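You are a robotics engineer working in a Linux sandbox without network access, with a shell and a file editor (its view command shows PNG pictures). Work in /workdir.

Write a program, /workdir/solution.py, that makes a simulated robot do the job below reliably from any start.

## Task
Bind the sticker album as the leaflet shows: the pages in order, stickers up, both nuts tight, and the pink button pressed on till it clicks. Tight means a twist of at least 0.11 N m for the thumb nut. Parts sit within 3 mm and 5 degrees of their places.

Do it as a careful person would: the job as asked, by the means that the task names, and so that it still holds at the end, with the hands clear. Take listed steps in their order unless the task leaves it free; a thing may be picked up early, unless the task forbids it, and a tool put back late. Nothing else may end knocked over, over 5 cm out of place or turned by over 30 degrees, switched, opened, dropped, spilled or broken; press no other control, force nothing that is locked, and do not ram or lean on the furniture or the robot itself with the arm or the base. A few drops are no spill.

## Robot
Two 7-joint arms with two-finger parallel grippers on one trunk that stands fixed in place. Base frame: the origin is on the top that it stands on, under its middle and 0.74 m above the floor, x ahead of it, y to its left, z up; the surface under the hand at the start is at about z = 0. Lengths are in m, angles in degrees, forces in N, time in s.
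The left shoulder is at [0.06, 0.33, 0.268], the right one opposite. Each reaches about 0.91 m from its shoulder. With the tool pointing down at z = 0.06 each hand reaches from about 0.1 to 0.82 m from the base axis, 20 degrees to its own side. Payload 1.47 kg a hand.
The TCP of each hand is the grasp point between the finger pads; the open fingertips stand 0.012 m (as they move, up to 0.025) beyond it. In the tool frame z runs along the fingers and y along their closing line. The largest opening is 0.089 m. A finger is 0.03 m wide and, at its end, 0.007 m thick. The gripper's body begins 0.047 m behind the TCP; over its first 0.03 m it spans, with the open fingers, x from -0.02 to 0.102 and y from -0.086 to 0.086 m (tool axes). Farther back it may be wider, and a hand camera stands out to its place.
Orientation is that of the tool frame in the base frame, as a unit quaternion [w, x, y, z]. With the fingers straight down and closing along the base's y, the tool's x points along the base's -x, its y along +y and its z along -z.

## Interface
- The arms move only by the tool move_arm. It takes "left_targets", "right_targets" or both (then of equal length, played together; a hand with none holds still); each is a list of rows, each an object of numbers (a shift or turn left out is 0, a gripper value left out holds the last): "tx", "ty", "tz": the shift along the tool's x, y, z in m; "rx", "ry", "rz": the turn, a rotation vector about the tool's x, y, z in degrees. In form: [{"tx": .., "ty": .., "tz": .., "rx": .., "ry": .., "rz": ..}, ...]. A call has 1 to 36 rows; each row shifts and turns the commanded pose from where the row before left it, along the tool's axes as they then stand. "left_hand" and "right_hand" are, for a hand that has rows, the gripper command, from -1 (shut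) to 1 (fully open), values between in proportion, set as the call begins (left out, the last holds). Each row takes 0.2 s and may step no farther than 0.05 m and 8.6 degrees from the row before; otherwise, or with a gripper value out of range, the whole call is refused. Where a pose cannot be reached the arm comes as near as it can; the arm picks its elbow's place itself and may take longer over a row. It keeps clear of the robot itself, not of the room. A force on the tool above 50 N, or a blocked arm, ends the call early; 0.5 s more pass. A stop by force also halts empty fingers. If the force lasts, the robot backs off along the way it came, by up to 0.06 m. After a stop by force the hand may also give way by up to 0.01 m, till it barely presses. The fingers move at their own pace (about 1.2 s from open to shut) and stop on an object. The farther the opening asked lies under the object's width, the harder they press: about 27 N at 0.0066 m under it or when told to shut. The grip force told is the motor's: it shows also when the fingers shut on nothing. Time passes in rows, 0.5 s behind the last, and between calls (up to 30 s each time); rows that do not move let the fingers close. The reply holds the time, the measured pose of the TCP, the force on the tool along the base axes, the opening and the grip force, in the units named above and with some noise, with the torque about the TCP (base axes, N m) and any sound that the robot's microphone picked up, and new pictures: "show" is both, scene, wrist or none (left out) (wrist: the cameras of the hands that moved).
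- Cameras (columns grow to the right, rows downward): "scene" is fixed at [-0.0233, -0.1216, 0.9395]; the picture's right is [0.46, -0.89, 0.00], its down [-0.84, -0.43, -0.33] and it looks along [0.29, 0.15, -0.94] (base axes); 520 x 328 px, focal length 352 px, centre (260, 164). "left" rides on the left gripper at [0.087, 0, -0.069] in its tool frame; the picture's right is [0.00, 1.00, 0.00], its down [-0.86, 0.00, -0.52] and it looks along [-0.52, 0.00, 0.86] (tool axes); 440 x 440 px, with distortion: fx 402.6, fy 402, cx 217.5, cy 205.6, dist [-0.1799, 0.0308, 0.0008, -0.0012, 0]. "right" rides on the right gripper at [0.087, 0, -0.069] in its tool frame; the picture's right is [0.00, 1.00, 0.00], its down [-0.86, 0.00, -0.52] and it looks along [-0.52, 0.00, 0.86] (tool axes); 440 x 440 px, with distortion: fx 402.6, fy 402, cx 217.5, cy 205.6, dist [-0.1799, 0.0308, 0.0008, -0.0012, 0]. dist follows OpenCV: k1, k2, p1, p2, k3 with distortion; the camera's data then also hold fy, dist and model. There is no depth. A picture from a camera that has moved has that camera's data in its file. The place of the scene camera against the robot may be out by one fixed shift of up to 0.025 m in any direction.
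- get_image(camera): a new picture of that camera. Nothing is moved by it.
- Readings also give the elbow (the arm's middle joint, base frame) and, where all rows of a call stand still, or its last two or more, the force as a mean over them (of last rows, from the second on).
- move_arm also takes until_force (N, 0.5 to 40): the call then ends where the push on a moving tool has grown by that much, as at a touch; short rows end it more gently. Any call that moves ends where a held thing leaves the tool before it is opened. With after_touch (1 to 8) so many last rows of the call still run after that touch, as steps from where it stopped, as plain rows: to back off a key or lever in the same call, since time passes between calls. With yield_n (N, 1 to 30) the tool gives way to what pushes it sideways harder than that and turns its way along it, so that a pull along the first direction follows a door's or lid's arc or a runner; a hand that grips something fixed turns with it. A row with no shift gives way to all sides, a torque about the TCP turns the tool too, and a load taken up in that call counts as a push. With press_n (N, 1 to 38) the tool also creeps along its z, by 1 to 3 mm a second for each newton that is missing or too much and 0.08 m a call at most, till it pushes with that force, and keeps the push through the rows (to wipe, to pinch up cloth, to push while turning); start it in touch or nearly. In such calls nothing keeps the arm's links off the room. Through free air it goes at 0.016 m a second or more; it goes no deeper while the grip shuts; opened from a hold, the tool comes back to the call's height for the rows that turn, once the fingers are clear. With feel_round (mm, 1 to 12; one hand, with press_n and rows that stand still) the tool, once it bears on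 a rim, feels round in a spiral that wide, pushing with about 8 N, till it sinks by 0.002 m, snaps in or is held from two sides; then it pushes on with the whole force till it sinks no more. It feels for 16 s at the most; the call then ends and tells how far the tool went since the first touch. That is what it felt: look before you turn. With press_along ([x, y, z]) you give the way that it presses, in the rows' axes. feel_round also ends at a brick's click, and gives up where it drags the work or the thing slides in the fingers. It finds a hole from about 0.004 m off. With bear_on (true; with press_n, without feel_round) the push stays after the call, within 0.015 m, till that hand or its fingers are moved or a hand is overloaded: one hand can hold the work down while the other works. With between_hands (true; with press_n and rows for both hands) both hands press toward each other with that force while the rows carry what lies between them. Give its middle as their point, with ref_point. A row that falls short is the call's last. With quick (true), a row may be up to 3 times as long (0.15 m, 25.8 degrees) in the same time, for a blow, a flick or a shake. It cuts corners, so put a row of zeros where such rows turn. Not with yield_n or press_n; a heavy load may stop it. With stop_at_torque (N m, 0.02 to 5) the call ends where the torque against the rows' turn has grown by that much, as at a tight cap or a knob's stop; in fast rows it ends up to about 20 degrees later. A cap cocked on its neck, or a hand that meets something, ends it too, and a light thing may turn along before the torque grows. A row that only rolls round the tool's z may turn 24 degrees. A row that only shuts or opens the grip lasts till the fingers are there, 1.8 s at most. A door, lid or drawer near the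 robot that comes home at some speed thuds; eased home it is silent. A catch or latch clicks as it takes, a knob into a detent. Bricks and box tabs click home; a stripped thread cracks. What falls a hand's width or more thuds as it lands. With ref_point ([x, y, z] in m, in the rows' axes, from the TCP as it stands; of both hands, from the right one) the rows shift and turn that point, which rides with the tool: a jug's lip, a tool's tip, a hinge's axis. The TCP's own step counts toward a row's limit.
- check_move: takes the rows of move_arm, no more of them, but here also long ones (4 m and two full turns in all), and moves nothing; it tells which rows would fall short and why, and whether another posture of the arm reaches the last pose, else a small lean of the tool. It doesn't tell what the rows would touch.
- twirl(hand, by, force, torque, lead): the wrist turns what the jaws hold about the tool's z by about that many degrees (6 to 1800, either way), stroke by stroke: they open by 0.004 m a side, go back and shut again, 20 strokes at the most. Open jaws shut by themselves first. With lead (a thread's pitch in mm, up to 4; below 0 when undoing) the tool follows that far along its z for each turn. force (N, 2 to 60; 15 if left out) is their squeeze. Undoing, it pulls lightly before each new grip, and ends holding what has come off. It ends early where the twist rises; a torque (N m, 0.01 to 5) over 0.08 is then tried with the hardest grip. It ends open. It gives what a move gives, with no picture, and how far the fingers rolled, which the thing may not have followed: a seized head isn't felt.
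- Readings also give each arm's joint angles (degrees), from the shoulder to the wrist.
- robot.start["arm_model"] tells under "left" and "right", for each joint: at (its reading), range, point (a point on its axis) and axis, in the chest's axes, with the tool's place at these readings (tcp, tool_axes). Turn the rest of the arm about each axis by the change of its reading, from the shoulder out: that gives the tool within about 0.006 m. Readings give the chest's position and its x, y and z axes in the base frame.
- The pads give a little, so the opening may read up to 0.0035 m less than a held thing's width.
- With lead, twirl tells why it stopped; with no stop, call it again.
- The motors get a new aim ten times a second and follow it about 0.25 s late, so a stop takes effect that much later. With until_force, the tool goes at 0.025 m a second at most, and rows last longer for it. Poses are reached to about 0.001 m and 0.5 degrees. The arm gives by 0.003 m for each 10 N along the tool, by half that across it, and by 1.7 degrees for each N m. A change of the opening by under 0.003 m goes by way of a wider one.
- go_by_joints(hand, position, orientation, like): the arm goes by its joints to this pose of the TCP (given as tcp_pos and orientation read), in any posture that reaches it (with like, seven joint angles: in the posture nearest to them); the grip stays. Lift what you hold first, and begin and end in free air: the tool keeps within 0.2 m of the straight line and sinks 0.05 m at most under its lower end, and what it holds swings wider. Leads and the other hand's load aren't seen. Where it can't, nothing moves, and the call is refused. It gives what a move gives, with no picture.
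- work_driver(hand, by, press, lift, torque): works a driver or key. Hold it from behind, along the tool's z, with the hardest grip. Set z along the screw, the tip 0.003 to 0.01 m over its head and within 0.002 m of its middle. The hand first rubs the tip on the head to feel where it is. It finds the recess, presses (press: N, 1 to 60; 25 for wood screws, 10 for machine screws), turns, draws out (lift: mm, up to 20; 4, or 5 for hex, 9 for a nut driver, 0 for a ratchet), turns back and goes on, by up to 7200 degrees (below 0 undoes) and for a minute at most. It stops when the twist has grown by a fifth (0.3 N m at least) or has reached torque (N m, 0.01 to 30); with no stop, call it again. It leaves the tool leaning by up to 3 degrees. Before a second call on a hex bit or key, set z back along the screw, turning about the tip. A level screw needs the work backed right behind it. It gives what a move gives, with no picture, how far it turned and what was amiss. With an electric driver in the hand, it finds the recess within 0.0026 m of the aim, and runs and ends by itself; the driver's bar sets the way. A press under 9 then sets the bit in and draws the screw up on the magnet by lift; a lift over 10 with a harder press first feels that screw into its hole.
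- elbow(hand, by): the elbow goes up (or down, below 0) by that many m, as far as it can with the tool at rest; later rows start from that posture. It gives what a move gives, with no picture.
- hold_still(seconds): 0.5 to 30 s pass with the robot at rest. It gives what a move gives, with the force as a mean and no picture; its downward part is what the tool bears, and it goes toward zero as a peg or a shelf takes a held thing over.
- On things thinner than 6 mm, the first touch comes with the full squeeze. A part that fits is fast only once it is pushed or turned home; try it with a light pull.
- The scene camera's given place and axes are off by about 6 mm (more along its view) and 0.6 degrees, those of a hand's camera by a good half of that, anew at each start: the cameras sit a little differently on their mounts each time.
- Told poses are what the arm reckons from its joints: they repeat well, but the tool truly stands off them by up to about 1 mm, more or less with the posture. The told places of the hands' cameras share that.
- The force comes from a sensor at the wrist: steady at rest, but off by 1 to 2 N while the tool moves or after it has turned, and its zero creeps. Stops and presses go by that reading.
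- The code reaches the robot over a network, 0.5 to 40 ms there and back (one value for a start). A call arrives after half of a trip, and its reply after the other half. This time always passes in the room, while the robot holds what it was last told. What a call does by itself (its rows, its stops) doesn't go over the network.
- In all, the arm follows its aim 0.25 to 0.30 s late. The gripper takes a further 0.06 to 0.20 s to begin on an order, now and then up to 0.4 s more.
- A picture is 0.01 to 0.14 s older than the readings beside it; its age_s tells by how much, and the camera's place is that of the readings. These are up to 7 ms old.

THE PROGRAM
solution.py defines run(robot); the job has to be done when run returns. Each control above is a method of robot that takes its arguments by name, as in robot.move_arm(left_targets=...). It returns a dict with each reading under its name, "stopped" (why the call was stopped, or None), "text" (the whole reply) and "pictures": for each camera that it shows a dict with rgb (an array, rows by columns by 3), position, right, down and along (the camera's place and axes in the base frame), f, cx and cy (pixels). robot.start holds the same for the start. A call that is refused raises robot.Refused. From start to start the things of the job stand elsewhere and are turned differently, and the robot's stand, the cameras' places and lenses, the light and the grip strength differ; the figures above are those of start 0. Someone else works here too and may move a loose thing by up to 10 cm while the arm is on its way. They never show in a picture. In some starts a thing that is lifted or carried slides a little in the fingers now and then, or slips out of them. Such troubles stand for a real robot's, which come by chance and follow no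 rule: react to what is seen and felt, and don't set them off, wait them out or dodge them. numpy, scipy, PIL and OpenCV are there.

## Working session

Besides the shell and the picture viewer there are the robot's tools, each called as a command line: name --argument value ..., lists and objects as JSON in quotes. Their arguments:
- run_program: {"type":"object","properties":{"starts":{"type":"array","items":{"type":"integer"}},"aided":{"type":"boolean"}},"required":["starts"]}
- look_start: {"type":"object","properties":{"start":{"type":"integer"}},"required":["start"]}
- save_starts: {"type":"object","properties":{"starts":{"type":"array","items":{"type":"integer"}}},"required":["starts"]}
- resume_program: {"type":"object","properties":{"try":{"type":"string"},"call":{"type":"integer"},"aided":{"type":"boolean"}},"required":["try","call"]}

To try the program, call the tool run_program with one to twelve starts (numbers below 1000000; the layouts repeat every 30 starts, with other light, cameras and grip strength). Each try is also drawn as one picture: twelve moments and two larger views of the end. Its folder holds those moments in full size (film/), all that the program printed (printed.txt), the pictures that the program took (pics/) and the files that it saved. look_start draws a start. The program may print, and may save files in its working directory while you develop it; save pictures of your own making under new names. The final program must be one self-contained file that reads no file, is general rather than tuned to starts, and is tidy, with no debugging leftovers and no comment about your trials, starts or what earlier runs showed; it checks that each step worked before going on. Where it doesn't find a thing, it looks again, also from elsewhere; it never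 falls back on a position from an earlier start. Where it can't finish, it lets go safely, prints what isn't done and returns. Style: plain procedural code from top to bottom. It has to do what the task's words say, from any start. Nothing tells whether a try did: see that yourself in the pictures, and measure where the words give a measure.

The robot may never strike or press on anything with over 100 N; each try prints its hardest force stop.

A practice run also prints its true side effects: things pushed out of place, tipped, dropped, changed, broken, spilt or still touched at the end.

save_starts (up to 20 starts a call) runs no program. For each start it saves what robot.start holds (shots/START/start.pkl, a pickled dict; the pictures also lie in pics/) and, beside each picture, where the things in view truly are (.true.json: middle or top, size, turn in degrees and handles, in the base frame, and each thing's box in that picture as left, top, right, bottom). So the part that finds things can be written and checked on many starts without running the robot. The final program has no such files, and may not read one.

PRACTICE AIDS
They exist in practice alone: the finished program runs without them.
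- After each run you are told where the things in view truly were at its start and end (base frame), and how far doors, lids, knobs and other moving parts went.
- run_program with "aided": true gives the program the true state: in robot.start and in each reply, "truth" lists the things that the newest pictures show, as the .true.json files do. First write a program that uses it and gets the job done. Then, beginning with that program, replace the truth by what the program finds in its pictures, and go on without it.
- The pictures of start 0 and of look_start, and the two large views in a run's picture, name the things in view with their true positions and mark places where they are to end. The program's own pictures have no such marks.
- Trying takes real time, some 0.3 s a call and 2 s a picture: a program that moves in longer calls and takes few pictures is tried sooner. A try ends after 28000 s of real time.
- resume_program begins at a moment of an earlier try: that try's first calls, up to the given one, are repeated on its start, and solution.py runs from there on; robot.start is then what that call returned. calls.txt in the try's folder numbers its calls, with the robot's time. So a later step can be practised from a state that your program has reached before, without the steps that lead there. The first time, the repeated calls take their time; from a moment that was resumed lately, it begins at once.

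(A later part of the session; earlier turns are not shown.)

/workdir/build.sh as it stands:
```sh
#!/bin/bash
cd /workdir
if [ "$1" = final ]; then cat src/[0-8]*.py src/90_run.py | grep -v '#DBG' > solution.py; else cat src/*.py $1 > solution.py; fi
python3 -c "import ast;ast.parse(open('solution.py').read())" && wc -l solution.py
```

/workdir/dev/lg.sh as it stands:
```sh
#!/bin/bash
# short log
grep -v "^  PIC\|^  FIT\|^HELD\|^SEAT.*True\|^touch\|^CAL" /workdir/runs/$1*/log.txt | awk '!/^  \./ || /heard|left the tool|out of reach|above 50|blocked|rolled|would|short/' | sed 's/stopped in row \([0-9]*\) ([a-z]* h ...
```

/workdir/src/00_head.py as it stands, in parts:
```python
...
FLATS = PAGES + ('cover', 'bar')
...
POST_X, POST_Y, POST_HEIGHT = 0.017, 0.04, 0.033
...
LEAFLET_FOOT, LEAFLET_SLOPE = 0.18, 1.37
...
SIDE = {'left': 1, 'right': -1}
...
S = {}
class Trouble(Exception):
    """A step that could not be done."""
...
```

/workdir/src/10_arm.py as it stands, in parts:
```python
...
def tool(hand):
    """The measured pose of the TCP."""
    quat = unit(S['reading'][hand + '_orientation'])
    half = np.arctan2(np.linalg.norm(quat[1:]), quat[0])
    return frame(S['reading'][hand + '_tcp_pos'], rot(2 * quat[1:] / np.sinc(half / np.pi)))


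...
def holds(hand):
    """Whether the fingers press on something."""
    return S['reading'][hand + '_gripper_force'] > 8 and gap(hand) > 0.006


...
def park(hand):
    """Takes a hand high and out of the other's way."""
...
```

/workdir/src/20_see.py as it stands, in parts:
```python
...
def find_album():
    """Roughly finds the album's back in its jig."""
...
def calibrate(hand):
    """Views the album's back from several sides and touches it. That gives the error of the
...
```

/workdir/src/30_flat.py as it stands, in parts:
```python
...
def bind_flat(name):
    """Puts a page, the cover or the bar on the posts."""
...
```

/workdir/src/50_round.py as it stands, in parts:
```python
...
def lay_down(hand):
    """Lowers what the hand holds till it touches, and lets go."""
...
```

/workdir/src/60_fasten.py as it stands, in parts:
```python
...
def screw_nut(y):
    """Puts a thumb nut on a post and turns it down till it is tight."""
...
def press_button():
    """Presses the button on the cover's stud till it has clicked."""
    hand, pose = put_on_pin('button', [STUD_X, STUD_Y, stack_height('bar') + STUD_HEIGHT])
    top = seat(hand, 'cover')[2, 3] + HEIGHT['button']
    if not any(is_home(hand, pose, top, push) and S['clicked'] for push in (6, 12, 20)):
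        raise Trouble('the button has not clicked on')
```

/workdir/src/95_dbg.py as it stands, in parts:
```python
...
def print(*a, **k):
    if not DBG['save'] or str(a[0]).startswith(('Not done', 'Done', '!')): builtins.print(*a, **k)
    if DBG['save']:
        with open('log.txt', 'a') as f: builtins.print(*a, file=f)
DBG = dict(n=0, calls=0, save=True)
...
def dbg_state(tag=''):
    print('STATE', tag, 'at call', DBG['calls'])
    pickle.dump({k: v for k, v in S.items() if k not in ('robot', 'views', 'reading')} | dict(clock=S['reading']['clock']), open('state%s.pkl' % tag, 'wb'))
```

resume_program --try "012_start14" --call 284 --aided true

```text
start 14: the program ran to its end; ended at 991 s after 198 calls; force stops 0; side effects: none; picture: runs/019_start14/film.png
truly, at the start (base frame, m): sticker page middle [0.372, -0.114, 0.018], turned -90.0 degrees; sticker page middle [0.471, 0.336, 0.018], turned -90.0 degrees; sticker page middle [0.272, -0.114, 0.018], turned -90.0 degrees; sticker page middle [0.271, 0.336, 0.018], turned -90.0 degrees; sticker page middle [0.472, -0.114, 0.018], turned -90.0 degrees; sticker page middle [0.371, 0.336, 0.018], turned -90.0 degrees; album cover middle [0.482, 0.111, 0.021], turned -90.0 degrees; spine bar middle [0.257, 0.111, 0.02], turned -90.0 degrees; thumb nut middle [0.499, 0.012, 0.016], turned 33.0 degrees; thumb nut middle [0.211, 0.412, 0.009], turned -2.0 degrees; press button middle [0.421, 0.208, 0.015], turned 100.0 degrees; album back middle [0.372, 0.111, 0.027], turned -90.0 degrees; cream project board middle [0.372, 0.111, 0.009], turned -90.0 degrees; sticker album leaflet middle [0.669, 0.1, 0.133], turned -88.0 degrees; ball of twine middle [0.712, -0.399, 0.035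], turned 90.0 degrees
truly, at the end (base frame, m): sticker page middle [0.368, 0.111, 0.014], turned -90.0 degrees; sticker page middle [0.369, 0.11, 0.017], turned -90.0 degrees; sticker page middle [0.368, 0.11, 0.019], turned -90.0 degrees; sticker page middle [0.368, 0.11, 0.022], turned -90.0 degrees; sticker page middle [0.369, 0.11, 0.024], turned -91.0 degrees; sticker page middle [0.369, 0.11, 0.027], turned -90.0 degrees; album cover middle [0.372, 0.11, 0.031], turned -90.0 degrees; spine bar middle [0.389, 0.11, 0.034], turned -91.0 degrees; thumb nut middle [0.388, 0.07, 0.043], turned -70.0 degrees; thumb nut middle [0.389, 0.15, 0.043], turned 174.0 degrees; press button middle [0.36, 0.068, 0.037], turned 132.0 degrees; ball of twine middle [0.712, -0.399, 0.035], turned 90.0 degrees
Done: the album is bound.
```

```bash
cd /workdir; dev/lg.sh 019
```

```text
RESUME /workdir/runs/012_start14/state.pkl
ROUND nut [2, 3, 4] [499.6  10.2  16.5] tilt 0 to 50 err 0.07 cost -5.4 next ((14.2), 49) [1.0, 1.0, 1.0]
PLAN nut -4.75 left yaw -180 lean 0 put None held [ 0.   0.  18.4] left 0
TAP nut [0. 0. 0.] sunk 3.9 [-0.5  0.5  1. ] [-1.  -0.1 -1.7]
  .45 493s l screw_nut<run [389.2 69.7 64.3] y90 s0 e None F [-0.2, 0.0, -0.3] g28.9/0 el0.30 J4,7=138,-42 fingers rolled: 720.0 ; strokes: 6
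  .52 548s l screw_nut<run [389.9 70.2 64.1] y90 s0 e None F [0.0, 0.0, -0.3] g28.9/0 el0.30 J4,7=139,-42 fingers rolled: 720.0 ; strokes: 6
  .55 610s l screw_nut<run [388.7 70.2 64.4] y94 s0 e None F [-0.2, 0.1, -0.2] g28.9/0 el0.30 J4,7=139,-39 fingers rolled: 712.0 ; strokes: 7 ; stopped: the twist at the wrist rose to the torque asked for
HOME True -1.5 False
STATE nut-40 at call 60
ROUND nut [12, 13, 14] [212.2 411.    9.6] tilt 66 to 116 err 0.22 cost 32.3 next ((54.4), 88) [0.4, 1.0, -0.0]
PLAN nut 2.05 left yaw -79 lean 25 put -15 held [ 6.4  0.  22.4] left 28
ROUND nut [16, 17, 18] [281.5 241.4  16.5] tilt 1 to 60 err 0.08 cost -5.0 next ((5.6), 54) [1.0, 1.0, 1.0]
PLAN nut -4.80 left yaw 165 lean 0 put None held [-0.   0.  18.5] left 0
TAP nut [0. 0. 0.] sunk 4.2 [0.2 0.2 0.8] [ 0.2 -0.3 -1.5]
  .136 791s l screw_nut<run [389.2 150.4 65.2] y90 s0 e None F [0.1, 0.1, 0.0] g28.4/0 el0.30 J4,7=148,-62 fingers rolled: 720.0 ; strokes: 6
  .141 845s l screw_nut<run [389.1 151.7 65.9] y90 s0 e None F [0.1, 0.0, -0.2] g28.9/0 el0.30 J4,7=148,-61 fingers rolled: 720.0 ; strokes: 6
  .145 897s l screw_nut<run [389.5 150.5 64.6] y90 s0 e None F [0.0, 0.1, -0.1] g28.9/0 el0.30 J4,7=148,-62 fingers rolled: 720.0 ; strokes: 6
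  .148 911s l screw_nut<run [389.7 149.6 66.5] y70 s0 e None F [-0.2, 0.0, -0.1] g28.9/0 el0.30 J4,7=148,-82 fingers rolled: 17.0 ; strokes: 2 ; stopped: the twist at the wrist rose to the torque asked for
HOME True -1.6 False
STATE nut+40 at call 153
ROUND button [21, 22, 23] [422.1 206.5  15.7] tilt 4 to -86 err 0.14 cost 5.9 next ((17.0), 56) [1.0, 1.0, 1.0]
PLAN button -4.73 left yaw 150 lean 0 put None held [ 0.  -0.  19.3] left 0
  .188 974s l feel<set_on_pin [360.8 67.8 56.6] y-180 s0 e [0.1 0.3 0. ] F [0.5, -0.3, 0.5] g17.5/27 el0.29 J4,7=144,44 heard: snap ; TOUCH
TAP button [0. 0. 0.] sunk 5.2 [ 0.3 -0.4  0.8] [ 0.5 -0.1 -1.4]
HOME True -1.9 True
Done: the album is bound.
```

View /workdir/runs/019_start14/film.png

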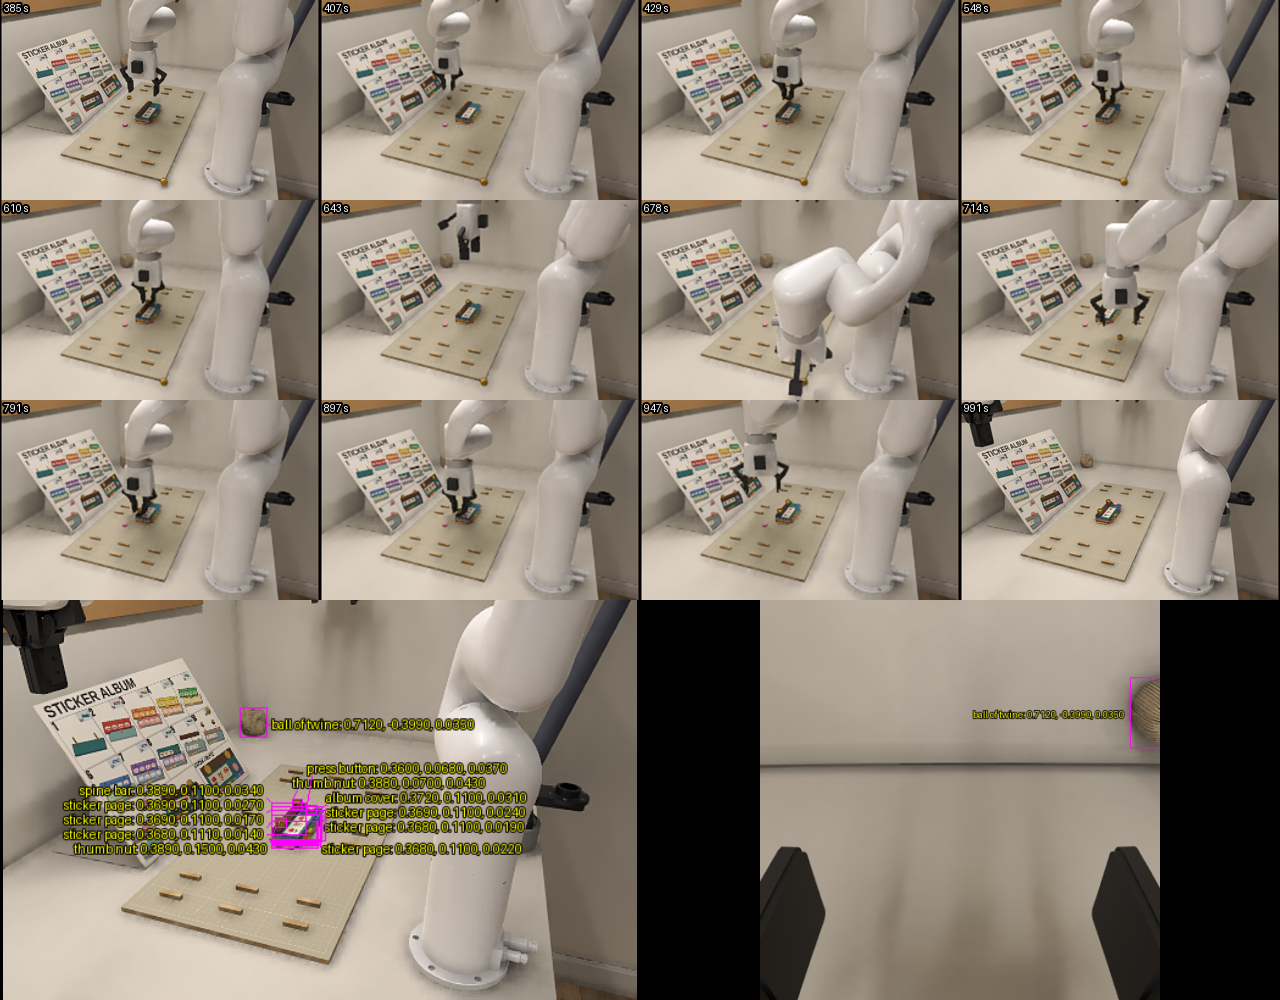

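```bash
cd /workdir; ls runs | tail -3; wc -l src/*; tail -25 solution.py
```

```text
017_start14
018_start14
019_start14
  125 src/00_head.py
  236 src/10_arm.py
   61 src/15_room.py
  379 src/20_see.py
  188 src/30_flat.py
  134 src/40_small.py
  170 src/50_round.py
   83 src/60_fasten.py
   29 src/90_run.py
   39 src/95_dbg.py
 1444 total
    pickle.dump({k: v for k, v in S.items() if k not in ('robot', 'views', 'reading')} | dict(clock=S['reading']['clock']), open('state%s.pkl' % tag, 'wb'))

def resume(robot):
    import glob
    begin(robot)
    for f in sorted(glob.glob('/workdir/runs/*/state*.pkl'), reverse=True):
        old = pickle.load(open(f, 'rb'))
        if abs(old.get('clock', -9) - robot.start['clock']) < 0.11:
            old.pop('aim'); S.update(old); print('RESUME', f); return
    raise RuntimeError('no state')
def truth(tag=''):
    for t in S['reading'].get('truth', []):
        if any(k in t['name'] for k in ('nut', 'button', 'bar')): print('TRUE', tag, t)
def run(robot):
    resume(robot)
    try:
        for y in (-POST_Y, POST_Y)[len(S['fixed']):]:
            screw_nut(y)
            dbg_state('nut%+.0f' % (y * 1000))
        press_button()
        print('Done: the album is bound.')
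    except Trouble as trouble:
        print('Not done:', trouble)
    for hand in SIDE:
        park(hand)
```

```bash
cd /workdir; cat > src/90_run.py <<'EOF'


# ---------------------------------------------------------------- the job

def begin(robot):
    S.clear()
    S.update(robot=robot, reading=robot.start, views=[], home={}, others=[], fixed=[],
             leaflet=LEAFLET_FOOT, clicked=False, mount={hand: np.zeros(7) for hand in SIDE},
             white={hand: np.ones(3, np.float32) for hand in SIDE})
    S['aim'] = {hand: tool(hand) for hand in SIDE}


def run(robot):
    begin(robot)
    left_to_do = list(FLATS) + ['first nut', 'second nut', 'button']
    try:
        find_album()
        for hand in SIDE:
            if not (calibrate(hand) or calibrate(hand)):
                raise Trouble("the album's back could not be measured")
        dbg_state('cal')  #DBG
        for name in FLATS:
            bind_flat(name)
            left_to_do.pop(0)
        dbg_state()  #DBG
        for y in (-POST_Y, POST_Y):
            screw_nut(y)
            left_to_do.pop(0)
            dbg_state('nut%+.0f' % (y * 1000))  #DBG
        press_button()
        print('Done: the album is bound.')
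    except (Trouble, robot.Refused) as trouble:
        print(f'Not done: {", ".join(left_to_do)} ({trouble})')
    for hand in SIDE:
        if holds(hand):
            lay_down(hand)
    for hand in SIDE:
        park(hand)
EOF
./build.sh
```

```text
1453 solution.py
```

run_program --starts '[6,8,9,15,17,20,23,25,27,29]' --aided true

```text
start 6: the program ran to its end; ended at 266 s after 162 calls; force stops 0; side effects: none; picture: runs/020_start6/film.png
truly, at the start (base frame, m): sticker page middle [0.322, -0.164, 0.018], turned -90.0 degrees; sticker page middle [0.421, 0.286, 0.018], turned -90.0 degrees; sticker page middle [0.222, -0.164, 0.018], turned -90.0 degrees; sticker page middle [0.221, 0.286, 0.018], turned -90.0 degrees; sticker page middle [0.422, -0.164, 0.018], turned -90.0 degrees; sticker page middle [0.321, 0.286, 0.018], turned -90.0 degrees; album cover middle [0.432, 0.061, 0.021], turned -90.0 degrees; spine bar middle [0.207, 0.061, 0.02], turned -90.0 degrees; thumb nut middle [0.148, 0.227, 0.007], turned -140.0 degrees; thumb nut middle [0.407, -0.039, 0.016], turned 12.0 degrees; press button middle [0.49, -0.036, 0.01], turned -16.0 degrees; album back middle [0.322, 0.061, 0.027], turned -90.0 degrees; cream project board middle [0.322, 0.061, 0.009], turned -90.0 degrees; sticker album leaflet middle [0.622, 0.051, 0.133], turned -92.0 degrees; ball of twine middle [0.662, -0.449, 0.035], turned 90.0 degrees
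truly, at the end (base frame, m): sticker page middle [0.318, 0.062, 0.014], turned -90.0 degrees; sticker page middle [0.319, 0.061, 0.017], turned -91.0 degrees; sticker page middle [0.319, 0.062, 0.019], turned -90.0 degrees; sticker page middle [0.221, 0.286, 0.018], turned -90.0 degrees; sticker page middle [0.422, -0.164, 0.018], turned -90.0 degrees; sticker page middle [0.321, 0.286, 0.018], turned -90.0 degrees; album cover middle [0.432, 0.061, 0.021], turned -90.0 degrees; spine bar middle [0.207, 0.061, 0.02], turned -90.0 degrees; thumb nut middle [0.148, 0.227, 0.007], turned -140.0 degrees; thumb nut middle [0.407, -0.039, 0.016], turned 12.0 degrees; press button middle [0.49, -0.036, 0.01], turned -16.0 degrees; ball of twine middle [0.662, -0.449, 0.035], turned 90.0 degrees
Not done: green, blue, purple, cover, bar, first nut, second nut, button (the green part is not on the posts)

start 8: the program ran to its end; ended at 967 s after 440 calls; force stops 0; side effects: none; picture: runs/020_start8/film.png
truly, at the start (base frame, m): sticker page middle [0.372, -0.114, 0.018], turned -90.0 degrees; sticker page middle [0.471, 0.336, 0.018], turned -90.0 degrees; sticker page middle [0.272, -0.114, 0.018], turned -90.0 degrees; sticker page middle [0.271, 0.336, 0.018], turned -90.0 degrees; sticker page middle [0.472, -0.114, 0.018], turned -90.0 degrees; sticker page middle [0.371, 0.336, 0.018], turned -90.0 degrees; album cover middle [0.482, 0.111, 0.021], turned -90.0 degrees; spine bar middle [0.257, 0.111, 0.02], turned -90.0 degrees; thumb nut middle [0.565, 0.274, 0.007], turned -110.0 degrees; thumb nut middle [0.428, 0.209, 0.016], turned 153.0 degrees; press button middle [0.348, -0.004, 0.015], turned -122.0 degrees;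 album back middle [0.372, 0.111, 0.027], turned -90.0 degrees; cream project board middle [0.372, 0.111, 0.009], turned -90.0 degrees; sticker album leaflet middle [0.675, 0.13, 0.133], turned -89.0 degrees; ball of twine middle [0.712, -0.399, 0.035], turned 90.0 degrees
truly, at the end (base frame, m): sticker page middle [0.368, 0.111, 0.014], turned -90.0 degrees; sticker page middle [0.368, 0.111, 0.017], turned -90.0 degrees; sticker page middle [0.368, 0.11, 0.019], turned -90.0 degrees; sticker page middle [0.368, 0.11, 0.022], turned -90.0 degrees; sticker page middle [0.368, 0.11, 0.024], turned -89.0 degrees; sticker page middle [0.368, 0.111, 0.027], turned -89.0 degrees; album cover middle [0.372, 0.111, 0.031], turned -89.0 degrees; spine bar middle [0.389, 0.11, 0.034], turned -90.0 degrees; thumb nut middle [0.388, 0.15, 0.043], turned 25.0 degrees; thumb nut middle [0.389, 0.07, 0.043], turned 58.0 degrees; press button middle [0.36, 0.069, 0.037], turned -166.0 degrees; ball of twine middle [0.712, -0.399, 0.035], turned 90.0 degrees; succulent middle [0.712, 0.611, 0.053], turned 90.0 degrees
Done: the album is bound.

start 9: the program ran to its end; ended at 936 s after 425 calls; force stops 0; side effects: none; picture: runs/020_start9/film.png
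truly, at the start (base frame, m): sticker page middle [0.372, -0.114, 0.018], turned -90.0 degrees; sticker page middle [0.471, 0.336, 0.018], turned -90.0 degrees; sticker page middle [0.272, -0.114, 0.018], turned -90.0 degrees; sticker page middle [0.271, 0.336, 0.018], turned -90.0 degrees; sticker page middle [0.472, -0.114, 0.018], turned -90.0 degrees; sticker page middle [0.371, 0.336, 0.018], turned -90.0 degrees; album cover middle [0.482, 0.111, 0.021], turned -90.0 degrees; spine bar middle [0.257, 0.111, 0.02], turned -90.0 degrees; thumb nut middle [0.175, 0.194, 0.007], turned -67.0 degrees; thumb nut middle [0.297, 0.149, 0.016], turned -161.0 degrees; press button middle [0.568, 0.107, 0.009], turned -90.0 degrees; album back middle [0.372, 0.111, 0.027], turned -90.0 degrees; cream project board middle [0.372, 0.111, 0.009], turned -90.0 degrees; sticker album leaflet middle [0.678, 0.092, 0.133], turned -89.0 degrees; ball of twine middle [0.712, -0.399, 0.035], turned 90.0 degrees
truly, at the end (base frame, m): sticker page middle [0.368, 0.111, 0.014], turned -90.0 degrees; sticker page middle [0.369, 0.111, 0.017], turned -90.0 degrees; sticker page middle [0.369, 0.111, 0.019], turned -90.0 degrees; sticker page middle [0.369, 0.111, 0.022], turned -91.0 degrees; sticker page middle [0.369, 0.111, 0.024], turned -90.0 degrees; sticker page middle [0.368, 0.111, 0.027], turned -90.0 degrees; album cover middle [0.373, 0.111, 0.031], turned -90.0 degrees; spine bar middle [0.389, 0.111, 0.034], turned -90.0 degrees; thumb nut middle [0.389, 0.07, 0.043], turned 55.0 degrees; thumb nut middle [0.389, 0.15, 0.043], turned 85.0 degrees; press button middle [0.36, 0.069, 0.037], turned 15.0 degrees; ball of twine middle [0.712, -0.399, 0.035], turned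 90.0 degrees
Done: the album is bound.

start 15: the program ran to its end; ended at 255 s after 158 calls; force stops 0; side effects: none; picture: runs/020_start15/film.png
truly, at the start (base frame, m): sticker page middle [0.321, -0.164, 0.018], turned -90.0 degrees; sticker page middle [0.421, 0.286, 0.018], turned -90.0 degrees; sticker page middle [0.221, -0.164, 0.018], turned -90.0 degrees; sticker page middle [0.221, 0.286, 0.018], turned -90.0 degrees; sticker page middle [0.421, -0.164, 0.018], turned -90.0 degrees; sticker page middle [0.321, 0.286, 0.018], turned -90.0 degrees; album cover middle [0.432, 0.061, 0.021], turned -90.0 degrees; spine bar middle [0.207, 0.061, 0.02], turned -90.0 degrees; thumb nut middle [0.09, 0.223, 0.007], turned 14.0 degrees; thumb nut middle [0.173, 0.202, 0.016], turned -109.0 degrees; press button middle [0.358, -0.313, 0.006], turned 32.0 degrees; album back middle [0.322, 0.061, 0.027], turned -90.0 degrees; cream project board middle [0.322, 0.061, 0.009], turned -90.0 degrees; sticker album leaflet middle [0.609, 0.068, 0.133], turned -89.0 degrees
truly, at the end (base frame, m): sticker page middle [0.318, 0.061, 0.017], turned -90.0 degrees; sticker page middle [0.318, 0.061, 0.019], turned -90.0 degrees; sticker page middle [0.222, 0.286, 0.018], turned -90.0 degrees; sticker page middle [0.422, -0.164, 0.018], turned -90.0 degrees; sticker page middle [0.322, 0.286, 0.018], turned -90.0 degrees; album cover middle [0.432, 0.061, 0.021], turned -90.0 degrees; spine bar middle [0.207, 0.061, 0.02], turned -90.0 degrees; thumb nut middle [0.09, 0.223, 0.007], turned 14.0 degrees; thumb nut middle [0.173, 0.202, 0.016], turned -109.0 degrees; press button middle [0.358, -0.313, 0.006], turned 32.0 degrees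; succulent middle [0.662, 0.561, 0.053], turned 90.0 degrees; ball of twine middle [0.662, -0.45, 0.035], turned 90.0 degrees
Not done: green, blue, purple, cover, bar, first nut, second nut, button (the green part is not on the posts)

start 17: the program ran to its end; ended at 912 s after 407 calls; force stops 0; side effects: pressed on wallx- with the arm or base; picture: runs/020_start17/film.png
truly, at the start (base frame, m): sticker page middle [0.322, -0.214, 0.018], turned -90.0 degrees; sticker page middle [0.421, 0.236, 0.018], turned -90.0 degrees; sticker page middle [0.222, -0.214, 0.018], turned -90.0 degrees; sticker page middle [0.221, 0.236, 0.018], turned -90.0 degrees; sticker page middle [0.422, -0.214, 0.018], turned -90.0 degrees; sticker page middle [0.321, 0.236, 0.018], turned -90.0 degrees; album cover middle [0.432, 0.011, 0.021], turned -90.0 degrees; spine bar middle [0.207, 0.011, 0.02], turned -90.0 degrees; thumb nut middle [0.077, 0.118, 0.007], turned 79.0 degrees; thumb nut middle [0.479, 0.277, 0.016], turned -20.0 degrees; press button middle [0.109, -0.044, 0.006], turned -151.0 degrees; album back middle [0.322, 0.011, 0.027], turned -90.0 degrees; cream project board middle [0.322, 0.011, 0.009], turned -90.0 degrees; sticker album leaflet middle [0.63, 0.039, 0.133], turned -90.0 degrees
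truly, at the end (base frame, m): sticker page middle [0.318, 0.012, 0.014], turned -90.0 degrees; sticker page middle [0.318, 0.012, 0.017], turned -90.0 degrees; sticker page middle [0.319, 0.013, 0.019], turned -90.0 degrees; sticker page middle [0.319, 0.011, 0.022], turned -90.0 degrees; sticker page middle [0.318, 0.013, 0.024], turned -90.0 degrees; sticker page middle [0.319, 0.012, 0.027], turned -90.0 degrees; album cover middle [0.322, 0.012, 0.031], turned -90.0 degrees; spine bar middle [0.339, 0.012, 0.034], turned -90.0 degrees; thumb nut middle [0.339, 0.052, 0.043], turned -67.0 degrees; thumb nut middle [0.339, -0.028, 0.043], turned -4.0 degrees; press button middle [0.31, -0.03, 0.037], turned -122.0 degrees; ball of twine middle [0.662, -0.499, 0.035], turned 90.0 degrees
Done: the album is bound.

start 20: the program ran to its end; ended at 956 s after 466 calls; force stops 0; side effects: none; picture: runs/020_start20/film.png
truly, at the start (base frame, m): sticker page middle [0.372, -0.114, 0.018], turned -90.0 degrees; sticker page middle [0.472, 0.336, 0.018], turned -90.0 degrees; sticker page middle [0.272, -0.114, 0.018], turned -90.0 degrees; sticker page middle [0.272, 0.336, 0.018], turned -90.0 degrees; sticker page middle [0.472, -0.114, 0.018], turned -90.0 degrees; sticker page middle [0.372, 0.336, 0.018], turned -90.0 degrees; album cover middle [0.482, 0.111, 0.021], turned -90.0 degrees; spine bar middle [0.257, 0.111, 0.02], turned -90.0 degrees; thumb nut middle [0.219, 0.192, 0.016], turned -29.0 degrees; thumb nut middle [0.161, 0.089, 0.007], turned -152.0 degrees; press button middle [0.204, 0.101, 0.01], turned -36.0 degrees; album back middle [0.372, 0.111, 0.027], turned -90.0 degrees; cream project board middle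 [0.372, 0.111, 0.009], turned -90.0 degrees; sticker album leaflet middle [0.661, 0.12, 0.133], turned -90.0 degrees; ball of twine middle [0.712, -0.4, 0.035], turned 90.0 degrees
truly, at the end (base frame, m): sticker page middle [0.368, 0.111, 0.014], turned -90.0 degrees; sticker page middle [0.368, 0.11, 0.017], turned -90.0 degrees; sticker page middle [0.368, 0.111, 0.019], turned -90.0 degrees; sticker page middle [0.368, 0.111, 0.022], turned -90.0 degrees; sticker page middle [0.368, 0.111, 0.024], turned -89.0 degrees; sticker page middle [0.367, 0.11, 0.027], turned -89.0 degrees; album cover middle [0.371, 0.111, 0.031], turned -90.0 degrees; spine bar middle [0.388, 0.111, 0.034], turned -89.0 degrees; thumb nut middle [0.388, 0.151, 0.043], turned -95.0 degrees; thumb nut middle [0.389, 0.071, 0.043], turned -153.0 degrees; press button middle [0.359, 0.069, 0.037], turned 7.0 degrees; ball of twine middle [0.712, -0.4, 0.035], turned 90.0 degrees
Done: the album is bound.

start 23: the program ran to its end; ended at 1575 s after 1007 calls; force stops 0; side effects: none; picture: runs/020_start23/film.png
truly, at the start (base frame, m): sticker page middle [0.372, -0.164, 0.018], turned -90.0 degrees; sticker page middle [0.472, 0.286, 0.018], turned -90.0 degrees; sticker page middle [0.272, -0.164, 0.018], turned -90.0 degrees; sticker page middle [0.272, 0.286, 0.018], turned -90.0 degrees; sticker page middle [0.472, -0.164, 0.018], turned -90.0 degrees; sticker page middle [0.372, 0.286, 0.018], turned -90.0 degrees; album cover middle [0.482, 0.061, 0.021], turned -90.0 degrees; spine bar middle [0.257, 0.061, 0.02], turned -90.0 degrees; thumb nut middle [0.343, -0.064, 0.016], turned 79.0 degrees; thumb nut middle [0.228, 0.39, 0.007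], turned -117.0 degrees; press button middle [0.18, -0.165, 0.009], turned 110.0 degrees; album back middle [0.372, 0.061, 0.027], turned -90.0 degrees; cream project board middle [0.372, 0.061, 0.009], turned -90.0 degrees; sticker album leaflet middle [0.654, 0.107, 0.133], turned -88.0 degrees
truly, at the end (base frame, m): sticker page middle [0.367, 0.062, 0.014], turned -89.0 degrees; sticker page middle [0.367, 0.061, 0.017], turned -90.0 degrees; sticker page middle [0.367, 0.061, 0.019], turned -90.0 degrees; sticker page middle [0.367, 0.061, 0.022], turned -90.0 degrees; sticker page middle [0.367, 0.062, 0.024], turned -90.0 degrees; sticker page middle [0.367, 0.061, 0.027], turned -90.0 degrees; album cover middle [0.371, 0.061, 0.031], turned -90.0 degrees; spine bar middle [0.388, 0.061, 0.034], turned -89.0 degrees; thumb nut middle [0.387, 0.101, 0.043], turned 97.0 degrees; thumb nut middle [0.388, 0.021, 0.043], turned 116.0 degrees; press button middle [0.359, 0.019, 0.037], turned 26.0 degrees; ball of twine middle [0.712, -0.45, 0.035], turned 90.0 degrees
Done: the album is bound.

start 25: the program ran to its end; ended at 1348 s after 699 calls; force stops 0; side effects: none; picture: runs/020_start25/film.png
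truly, at the start (base frame, m): sticker page middle [0.372, -0.164, 0.018], turned -90.0 degrees; sticker page middle [0.471, 0.286, 0.018], turned -90.0 degrees; sticker page middle [0.272, -0.164, 0.018], turned -90.0 degrees; sticker page middle [0.271, 0.286, 0.018], turned -90.0 degrees; sticker page middle [0.472, -0.164, 0.018], turned -90.0 degrees; sticker page middle [0.371, 0.286, 0.018], turned -90.0 degrees; album cover middle [0.482, 0.061, 0.021], turned -90.0 degrees; spine bar middle [0.257, 0.061, 0.02], turned -90.0 degrees; thumb nut middle [0.553, 0.166, 0.01], turned 21.0 degrees; thumb nut middle [0.285, 0.194, 0.016], turned 58.0 degrees; press button middle [0.198, 0.16, 0.006], turned 10.0 degrees; album back middle [0.372, 0.061, 0.027], turned -90.0 degrees; cream project board middle [0.372, 0.061, 0.009], turned -90.0 degrees; sticker album leaflet middle [0.657, 0.053, 0.133], turned -90.0 degrees
truly, at the end (base frame, m): sticker page middle [0.369, 0.062, 0.019], turned -90.0 degrees; sticker page middle [0.369, 0.062, 0.022], turned -90.0 degrees; sticker page middle [0.369, 0.062, 0.024], turned -90.0 degrees; sticker page middle [0.369, 0.061, 0.027], turned -90.0 degrees; album cover middle [0.373, 0.061, 0.031], turned -89.0 degrees; spine bar middle [0.39, 0.061, 0.034], turned -89.0 degrees; thumb nut middle [0.389, 0.101, 0.043], turned -98.0 degrees; thumb nut middle [0.39, 0.021, 0.043], turned -16.0 degrees; press button middle [0.198, 0.16, 0.006], turned 10.0 degrees; succulent middle [0.712, 0.561, 0.053], turned 90.0 degrees; ball of twine middle [0.712, -0.449, 0.035], turned 90.0 degrees
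Not done: button (a button could not be picked up)

start 27: the program ran to its end; ended at 265 s after 159 calls; force stops 0; side effects: pressed on wallx- with the arm or base; picture: runs/020_start27/film.png
truly, at the start (base frame, m): sticker page middle [0.322, -0.264, 0.018], turned -90.0 degrees; sticker page middle [0.422, 0.186, 0.018], turned -90.0 degrees; sticker page middle [0.222, -0.264, 0.018], turned -90.0 degrees; sticker page middle [0.222, 0.186, 0.018], turned -90.0 degrees; sticker page middle [0.422, -0.264, 0.018], turned -90.0 degrees; sticker page middle [0.322, 0.186, 0.018], turned -90.0 degrees; album cover middle [0.432, -0.039, 0.021], turned -90.0 degrees; spine bar middle [0.207, -0.039, 0.02], turned -90.0 degrees; thumb nut middle [0.367, -0.133, 0.016], turned 41.0 degrees; thumb nut middle [0.429, -0.173, 0.016], turned 21.0 degrees; press button middle [0.49, -0.309, 0.01], turned 167.0 degrees; sticker album leaflet middle [0.6, -0.024, 0.133], turned -89.0 degrees; album back middle [0.322, -0.039, 0.027], turned -90.0 degrees; cream project board middle [0.322, -0.039, 0.009], turned -90.0 degrees; ball of twine middle [0.662, -0.55, 0.035], turned 90.0 degrees
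truly, at the end (base frame, m): sticker page middle [0.318, -0.039, 0.014], turned -90.0 degrees; sticker page middle [0.318, -0.039, 0.017], turned -91.0 degrees; sticker page middle [0.222, -0.264, 0.018], turned -90.0 degrees; sticker page middle [0.222, 0.186, 0.018], turned -90.0 degrees; sticker page middle [0.422, -0.264, 0.018], turned -90.0 degrees; sticker page middle [0.322, 0.186, 0.018], turned -90.0 degrees; album cover middle [0.432, -0.039, 0.021], turned -90.0 degrees; spine bar middle [0.207, -0.039, 0.02], turned -90.0 degrees; thumb nut middle [0.367, -0.133, 0.016], turned 41.0 degrees; thumb nut middle [0.429, -0.173, 0.016], turned 21.0 degrees; succulent middle [0.662, 0.461, 0.053], turned 90.0 degrees; ball of twine middle [0.662, -0.55, 0.035], turned 90.0 degrees
Not done: yellow, green, blue, purple, cover, bar, first nut, second nut, button (the yellow part is not on the posts)

start 29: the program ran to its end; ended at 913 s after 421 calls; force stops 0; side effects: none; picture: runs/020_start29/film.png
truly, at the start (base frame, m): sticker page middle [0.372, -0.214, 0.018], turned -90.0 degrees; sticker page middle [0.472, 0.236, 0.018], turned -90.0 degrees; sticker page middle [0.272, -0.214, 0.018], turned -90.0 degrees; sticker page middle [0.272, 0.236, 0.018], turned -90.0 degrees; sticker page middle [0.472, -0.214, 0.018], turned -90.0 degrees; sticker page middle [0.372, 0.236, 0.018], turned -90.0 degrees; album cover middle [0.482, 0.011, 0.021], turned -90.0 degrees; spine bar middle [0.257, 0.011, 0.02], turned -90.0 degrees; thumb nut middle [0.187, 0.133, 0.007], turned -105.0 degrees; thumb nut middle [0.232, -0.097, 0.016], turned 6.0 degrees; press button middle [0.435, -0.336, 0.006], turned 113.0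 degrees; sticker album leaflet middle [0.669, 0.023, 0.133], turned -91.0 degrees; album back middle [0.372, 0.011, 0.027], turned -90.0 degrees; cream project board middle [0.372, 0.011, 0.009], turned -90.0 degrees
truly, at the end (base frame, m): sticker page middle [0.369, 0.013, 0.016], turned -90.0 degrees; sticker page middle [0.369, 0.013, 0.018], turned -90.0 degrees; sticker page middle [0.369, 0.012, 0.021], turned -90.0 degrees; sticker page middle [0.369, 0.012, 0.023], turned -90.0 degrees; sticker page middle [0.369, 0.013, 0.026], turned -90.0 degrees; sticker page middle [0.369, 0.012, 0.028], turned -89.0 degrees; album cover middle [0.373, 0.012, 0.033], turned -89.0 degrees; spine bar middle [0.389, 0.013, 0.035], turned -90.0 degrees; thumb nut middle [0.39, -0.028, 0.044], turned 1.0 degrees; thumb nut middle [0.39, 0.052, 0.046], turned 34.0 degrees; press button middle [0.435, -0.336, 0.006], turned 113.0 degrees; succulent middle [0.712, 0.511, 0.053], turned 90.0 degrees; ball of twine middle [0.712, -0.5, 0.035], turned 90.0 degrees
Not done: second nut, button (a nut is not tight on the bar)
```

```bash
cd /workdir; for s in 29 25; do echo == $s; dev/lg.sh 020_start$s 170 | grep -v "rolled: 720"; done
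```

```text
== 29
STATE cal at call 34
STATE  at call 253
ROUND nut [51, 52, 53] [187.4 133.5   7. ] tilt 180 to -140 err 0.11 cost 1.6 next ((24.0), 50) [1.0, 1.0, 1.0]
PLAN nut 5.82 right yaw -180 lean 15 put -65 held [-2.4  0.  23.5] left 100
ROUND nut [55, 56, 57] [270.3 129.3  18.1] tilt 60 to 66 err 0.18 cost 15.2 next ((34.2), 25) [0.3, 1.0, 0.0]
PLAN nut 1.12 left yaw 66 lean -15 put 15 held [-0.8 -0.  20.4] left 30
ROUND nut [59, 60, 61] [278.1 134.6  15.7] tilt 2 to -144 err 0.11 cost -1.7 next ((6.3), 55) [1.0, 1.0, 1.0]
PLAN nut -4.75 left yaw 135 lean 0 put None held [ 0.   0.  19.3] left 0
TAP nut [0. 0. 0.] sunk 4.3 [ 0.1 -0.4  0.8] [ 0.1 -0.7 -1.5]
  .347 669s l screw_nut<run [388.0 -29.6 65.2] y105 s1 e None F [0.3, -0.1, -0.2] g28.9/0 el0.25 J4,7=124,-17 fingers rolled: 700.0 ; strokes: 7 ; stopped: the twist at t
HOME True -1.4 False
STATE nut-40 at call 352
ROUND nut [64, 65, 66] [ 287.8 -123.4   15.9] tilt 2 to 111 err 0.12 cost 1.0 next ((17.1), 55) [1.0, 1.0, 1.0]
PLAN nut -4.77 right yaw -135 lean 0 put None held [ 0.   0.  19.1] left 0
TAP nut [0. 0. 0.] sunk 4.1 [0.4 0.1 1.4] [ 0.2 -0.4 -0.8]
TAP nut [0.75 1.   0.  ] sunk 0.4 [ 0.4 -0.4 -1.1] [ 0.4 -0.3 -1.1]
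  .414 903s r screw_nut<run [389.7 52.9 65.3] y-105 s0 e None F [-1.1, -0.7, -0.3] g28.9/0 el-0.24 J4,7=120,-17 fingers rolled: 1.0 ; strokes: 2 ; stopped: the twist at t
HOME True 1.7 False
Not done: second nut, button (a nut is not tight on the bar)
== 25
STATE cal at call 33
NOT SEATED bar False
NOT SEATED bar False
STATE  at call 289
ROUND nut [56, 57, 58] [285.2 194.   15.8] tilt 2 to 36 err 0.09 cost -4.6 next ((17.3), 52) [1.0, 1.0, 1.0]
PLAN nut -4.76 left yaw 150 lean 0 put None held [ 0.   0.  19.2] left 0
TAP nut [0. 0. 0.] sunk 4.5 [ 0.6 -0.6  0.6] [ 0.5 -0.5 -1. ]
  .322 634s l screw_nut<run [388.3 22.1 64.3] y105 s0 e None F [0.3, -0.1, 0.1] g29.1/0 el0.28 J4,7=132,-23 fingers rolled: 700.0 ; strokes: 7 ; stopped: the twist at the
HOME True -1.4 False
STATE nut-40 at call 327
ROUND nut [61, 62, 63] [553.1 164.8   9.6] tilt 146 to 1 err 0.19 cost 17.9 next ((37.4), 5) [1.0, 1.0, 1.0]
PLAN nut 5.91 left yaw 1 lean -15 put 25 held [-4.8  0.  20.4] left 106
ROUND nut [64, 65, 66] [556.1 164.6   6.9] tilt 178 to 80 err 0.19 cost 12.0 next ((18.6), 51) [1.0, 1.0, 1.0]
PLAN nut 6.30 left yaw 0 lean 15 put -65 held [-2.3  0.  23.6] left 100
ROUND nut [68, 69, 70] [458.8 185.   16. ] tilt 1 to 42 err 0.14 cost 0.5 next ((12.1), 52) [1.0, 1.0, 1.0]
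PLAN nut -4.77 left yaw 165 lean 0 put None held [ 0.  0. 19.] left 0
TAP nut [0. 0. 0.] sunk 4.3 [0.3 0.  0.2] [-0.2 -0.3 -1.8]
  .421 956s l screw_nut<run [389.4 101.2 65.2] y66 s0 e None F [-0.2, -0.5, -0.5] g28.8/0 el0.29 J4,7=143,-77 fingers rolled: 10.0 ; strokes: 2 ; stopped: the twist at th
HOME True -1.3 False
STATE nut+40 at call 426
ROUND button [72, 73, 74] [198.9 160.4   6.4] tilt 6 to -5 err 0.12 cost 3.4 next ((16.1), 53) [1.0, 1.0, 1.0]
PLAN button -4.32 left yaw -180 lean 0 put None held [ 0.   0.  19.7] left 0
ROUND button [75, 76, 77] [199.1 160.2   6.8] tilt 3 to 27 err 0.09 cost 4.6 next ((16.5), 53) [1.0, 1.0, 1.0]
PLAN button -4.36 left yaw -180 lean 0 put None held [ 0.   0.  19.2] left 0
ROUND button [78, 79, 80] [198.8 160.3   6.6] tilt 6 to -5 err 0.10 cost -0.8 next ((13.8), 58) [1.0, 1.0, 1.0]
PLAN button -4.34 left yaw -180 lean 0 put None held [ 0.   0.  19.4] left 0
ROUND button [81, 82, 83] [199.  160.2   6.7] tilt 6 to 12 err 0.13 cost 5.3 next ((16.8), 53) [1.0, 1.0, 1.0]
PLAN button -4.35 left yaw -180 lean 0 put None held [ 0.   0.  19.3] left 0
ROUND button [84, 85, 86] [198.9 160.3   6.4] tilt 2 to 1 err 0.08 cost -0.8 next ((13.4), 56) [1.0, 1.0, 1.0]
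PLAN button -4.33 left yaw -180 lean 0 put None held [ 0.   0.  19.6] left 0
ROUND button [87, 88, 89] [198.8 160.2   6.6] tilt 6 to 1 err 0.11 cost 3.4 next ((16.6), 54) [1.0, 1.0, 1.0]
PLAN button -4.34 left yaw -180 lean 0 put None held [ 0.   0.  19.4] left 0
ROUND button [90, 91, 92] [198.9 160.3   6.3] tilt 2 to 18 err 0.09 cost -0.4 next ((13.0), 54) [1.0, 1.0, 1.0]
PLAN button -4.32 left yaw -180 lean 0 put None held [ 0.   0.  19.7] left 0
ROUND button [93, 94, 95] [198.9 160.2   6.6] tilt 2 to 13 err 0.09 cost 0.1 next ((14.0), 54) [1.0, 1.0, 1.0]
PLAN button -4.34 left yaw -180 lean 0 put None held [ 0.   0.  19.4] left 0
ROUND button [96, 97, 98] [199.  160.    6.8] tilt 4 to 39 err 0.08 cost 5.3 next ((16.5), 53) [1.0, 1.0, 1.0]
PLAN button -4.36 left yaw -180 lean 0 put None held [ 0.   0.  19.3] left 0
ROUND button [99, 100, 101] [198.8 160.3   6.8] tilt 3 to 28 err 0.13 cost 9.2 next ((17.4), 51) [1.0, 1.0, 1.0]
PLAN button -4.36 left yaw -180 lean 0 put None held [ 0.   0.  19.2] left 0
ROUND button [102, 103, 104] [198.9 160.2   6.7] tilt 2 to 8 err 0.11 cost 0.2 next ((13.2), 54) [1.0, 1.0, 1.0]
PLAN button -4.35 left yaw -180 lean 0 put None held [ 0.   0.  19.3] left 0
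ROUND button [105, 106, 107] [199.  160.1   6.8] tilt 2 to 31 err 0.10 cost 2.0 next ((14.9), 54) [1.0, 1.0, 1.0]
PLAN button -4.36 left yaw -180 lean 0 put None held [ 0.   0.  19.2] left 0
Not done: button (a button could not be picked up)
```

```bash
cd /workdir; for s in 17 27 6 15 8 9 20 23 25 29; do echo == $s; python3 - <<EOF
import re
rows=[l for l in open('runs/020_start$s/log.txt') if l.startswith('  .')]
big=[]
for l in rows:
    m=re.search(r'F \[(.*?)\]',l); f=[float(x) for x in m.group(1).split(',')]
    e=re.search(r' e \[(.*?)\]',l); e=[float(x) for x in e.group(1).split()] if e else [0]
    if max(map(abs,f))>3.5 or max(map(abs,e))>3: big.append(l[:190].rstrip())
print('\n'.join(big[:5]), len(big))
EOF
done; grep -h REFUSED runs/020*/log.txt | cut -c1-200 | sort | uniq -c | head
```

```text
== 17
 0
== 27
  .9 21s l calibrate<run [305.6 -41.0 100.1] y179 s0 e [ 0.1 -0.2  0.1] F [-0.8, -4.0, 1.9] g88.9/0 el0.26 J4,7=132,57
  .10 22s l look<calibrate [305.5 -40.9 99.9] y179 s0 e [ 0.  -0.1 -0.1] F [-0.9, -4.1, 2.0] g88.9/0 el0.26 J4,7=132,57 2
== 6
 0
== 15
 0
== 8
 0
== 9
  .384 867s l carry_low<fetch_round [458.3 -2.6 61.6] y139 s64 e [2.1 2.4 2.8] F [5.1, -3.0, 10.9] g17.6/26 el0.35 J4,7=146,-56
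  .386 869s l set_gap<lay_down [455.9 -3.5 62.7] y139 s64 e [-2.4 -0.9  0.3] F [1.0, 2.3, 4.4] g29.4/0 el0.35 J4,7=146,-56
  .389 875s l glance<fetch_round [453.4 -0.7 248.8] y140 s1 e [-4.9  1.9 -1.2] F [0.1, 0.1, -0.2] g89.0/0 el0.22 J4,7=57,-152 3
== 20
  .1 2s r swing<park [449.7 -360.3 380.8] y-90 s0 e [-0.3 -0.3  0.8] F [2.7, -2.9, 4.8] g88.8/0 el-0.33 J4,7=108,-94
  .20 35s r swing<travel [375.3 132.9 240.1] y-90 s0 e [ 0.9 -0.6  0.1] F [3.1, -2.2, 4.5] g88.8/0 el-0.24 J4,7=93,-28
  .21 36s r look<calibrate [374.7 133.7 239.8] y-90 s0 e [ 0.3  0.2 -0.2] F [3.0, -2.4, 4.5] g88.8/0 el-0.24 J4,7=93,-28
  .24 44s r calibrate<run [357.1 112.8 98.9] y-180 s0 e [ 0.7  0.  -1.1] F [4.2, -3.8, 6.6] g88.8/0 el-0.21 J4,7=112,59
  .25 44s r look<calibrate [356.9 112.9 99.1] y-180 s0 e [ 0.5  0.1 -0.9] F [4.2, -3.8, 6.7] g88.8/0 el-0.21 J4,7=112,59 14
== 23
  .178 258s l set_gap<take_flat [266.3 257.9 35.1] y99 s1 e [ 4.2 -0.   1.4] F [7.7, 3.0, 1.5] g52.1/28 el0.33 J4,7=180,-71
  .179 259s l rise<take_flat [262.3 258.4 43.3] y99 s0 e [-4.   0.5 -1.8] F [-0.2, -0.2, -0.1] g52.1/28 el0.33 J4,7=180,-71
  .246 342s l set_gap<take_flat [372.1 57.7 51.3] y90 s0 e [ 2.  -0.5  5.6] F [-0.8, 2.4, 11.1] g42.9/11 el0.28 J4,7=140,-46
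  .248 345s l rise<take_flat [369.7 58.2 94.2] y91 s0 e [-2.4  0.5 -5.8] F [-0.1, -0.1, -0.3] g62.0/0 el0.29 J4,7=140,-47
  .256 354s l set_gap<take_flat [369.0 75.0 43.6] y90 s1 e [ 0.1 -0.5  2.9] F [-4.0, 1.5, 9.1] g51.2/28 el0.28 J4,7=143,-48 7
== 25
 0
== 29
 0
      1 REFUSED it found no way there; nothing moved [175.2 194.2 150.0 | -0.0 0.0 -45.0]
      1 REFUSED it found no way there; nothing moved [195.9 101.0 150.0 | 0.1 40.0 -0.2]
```

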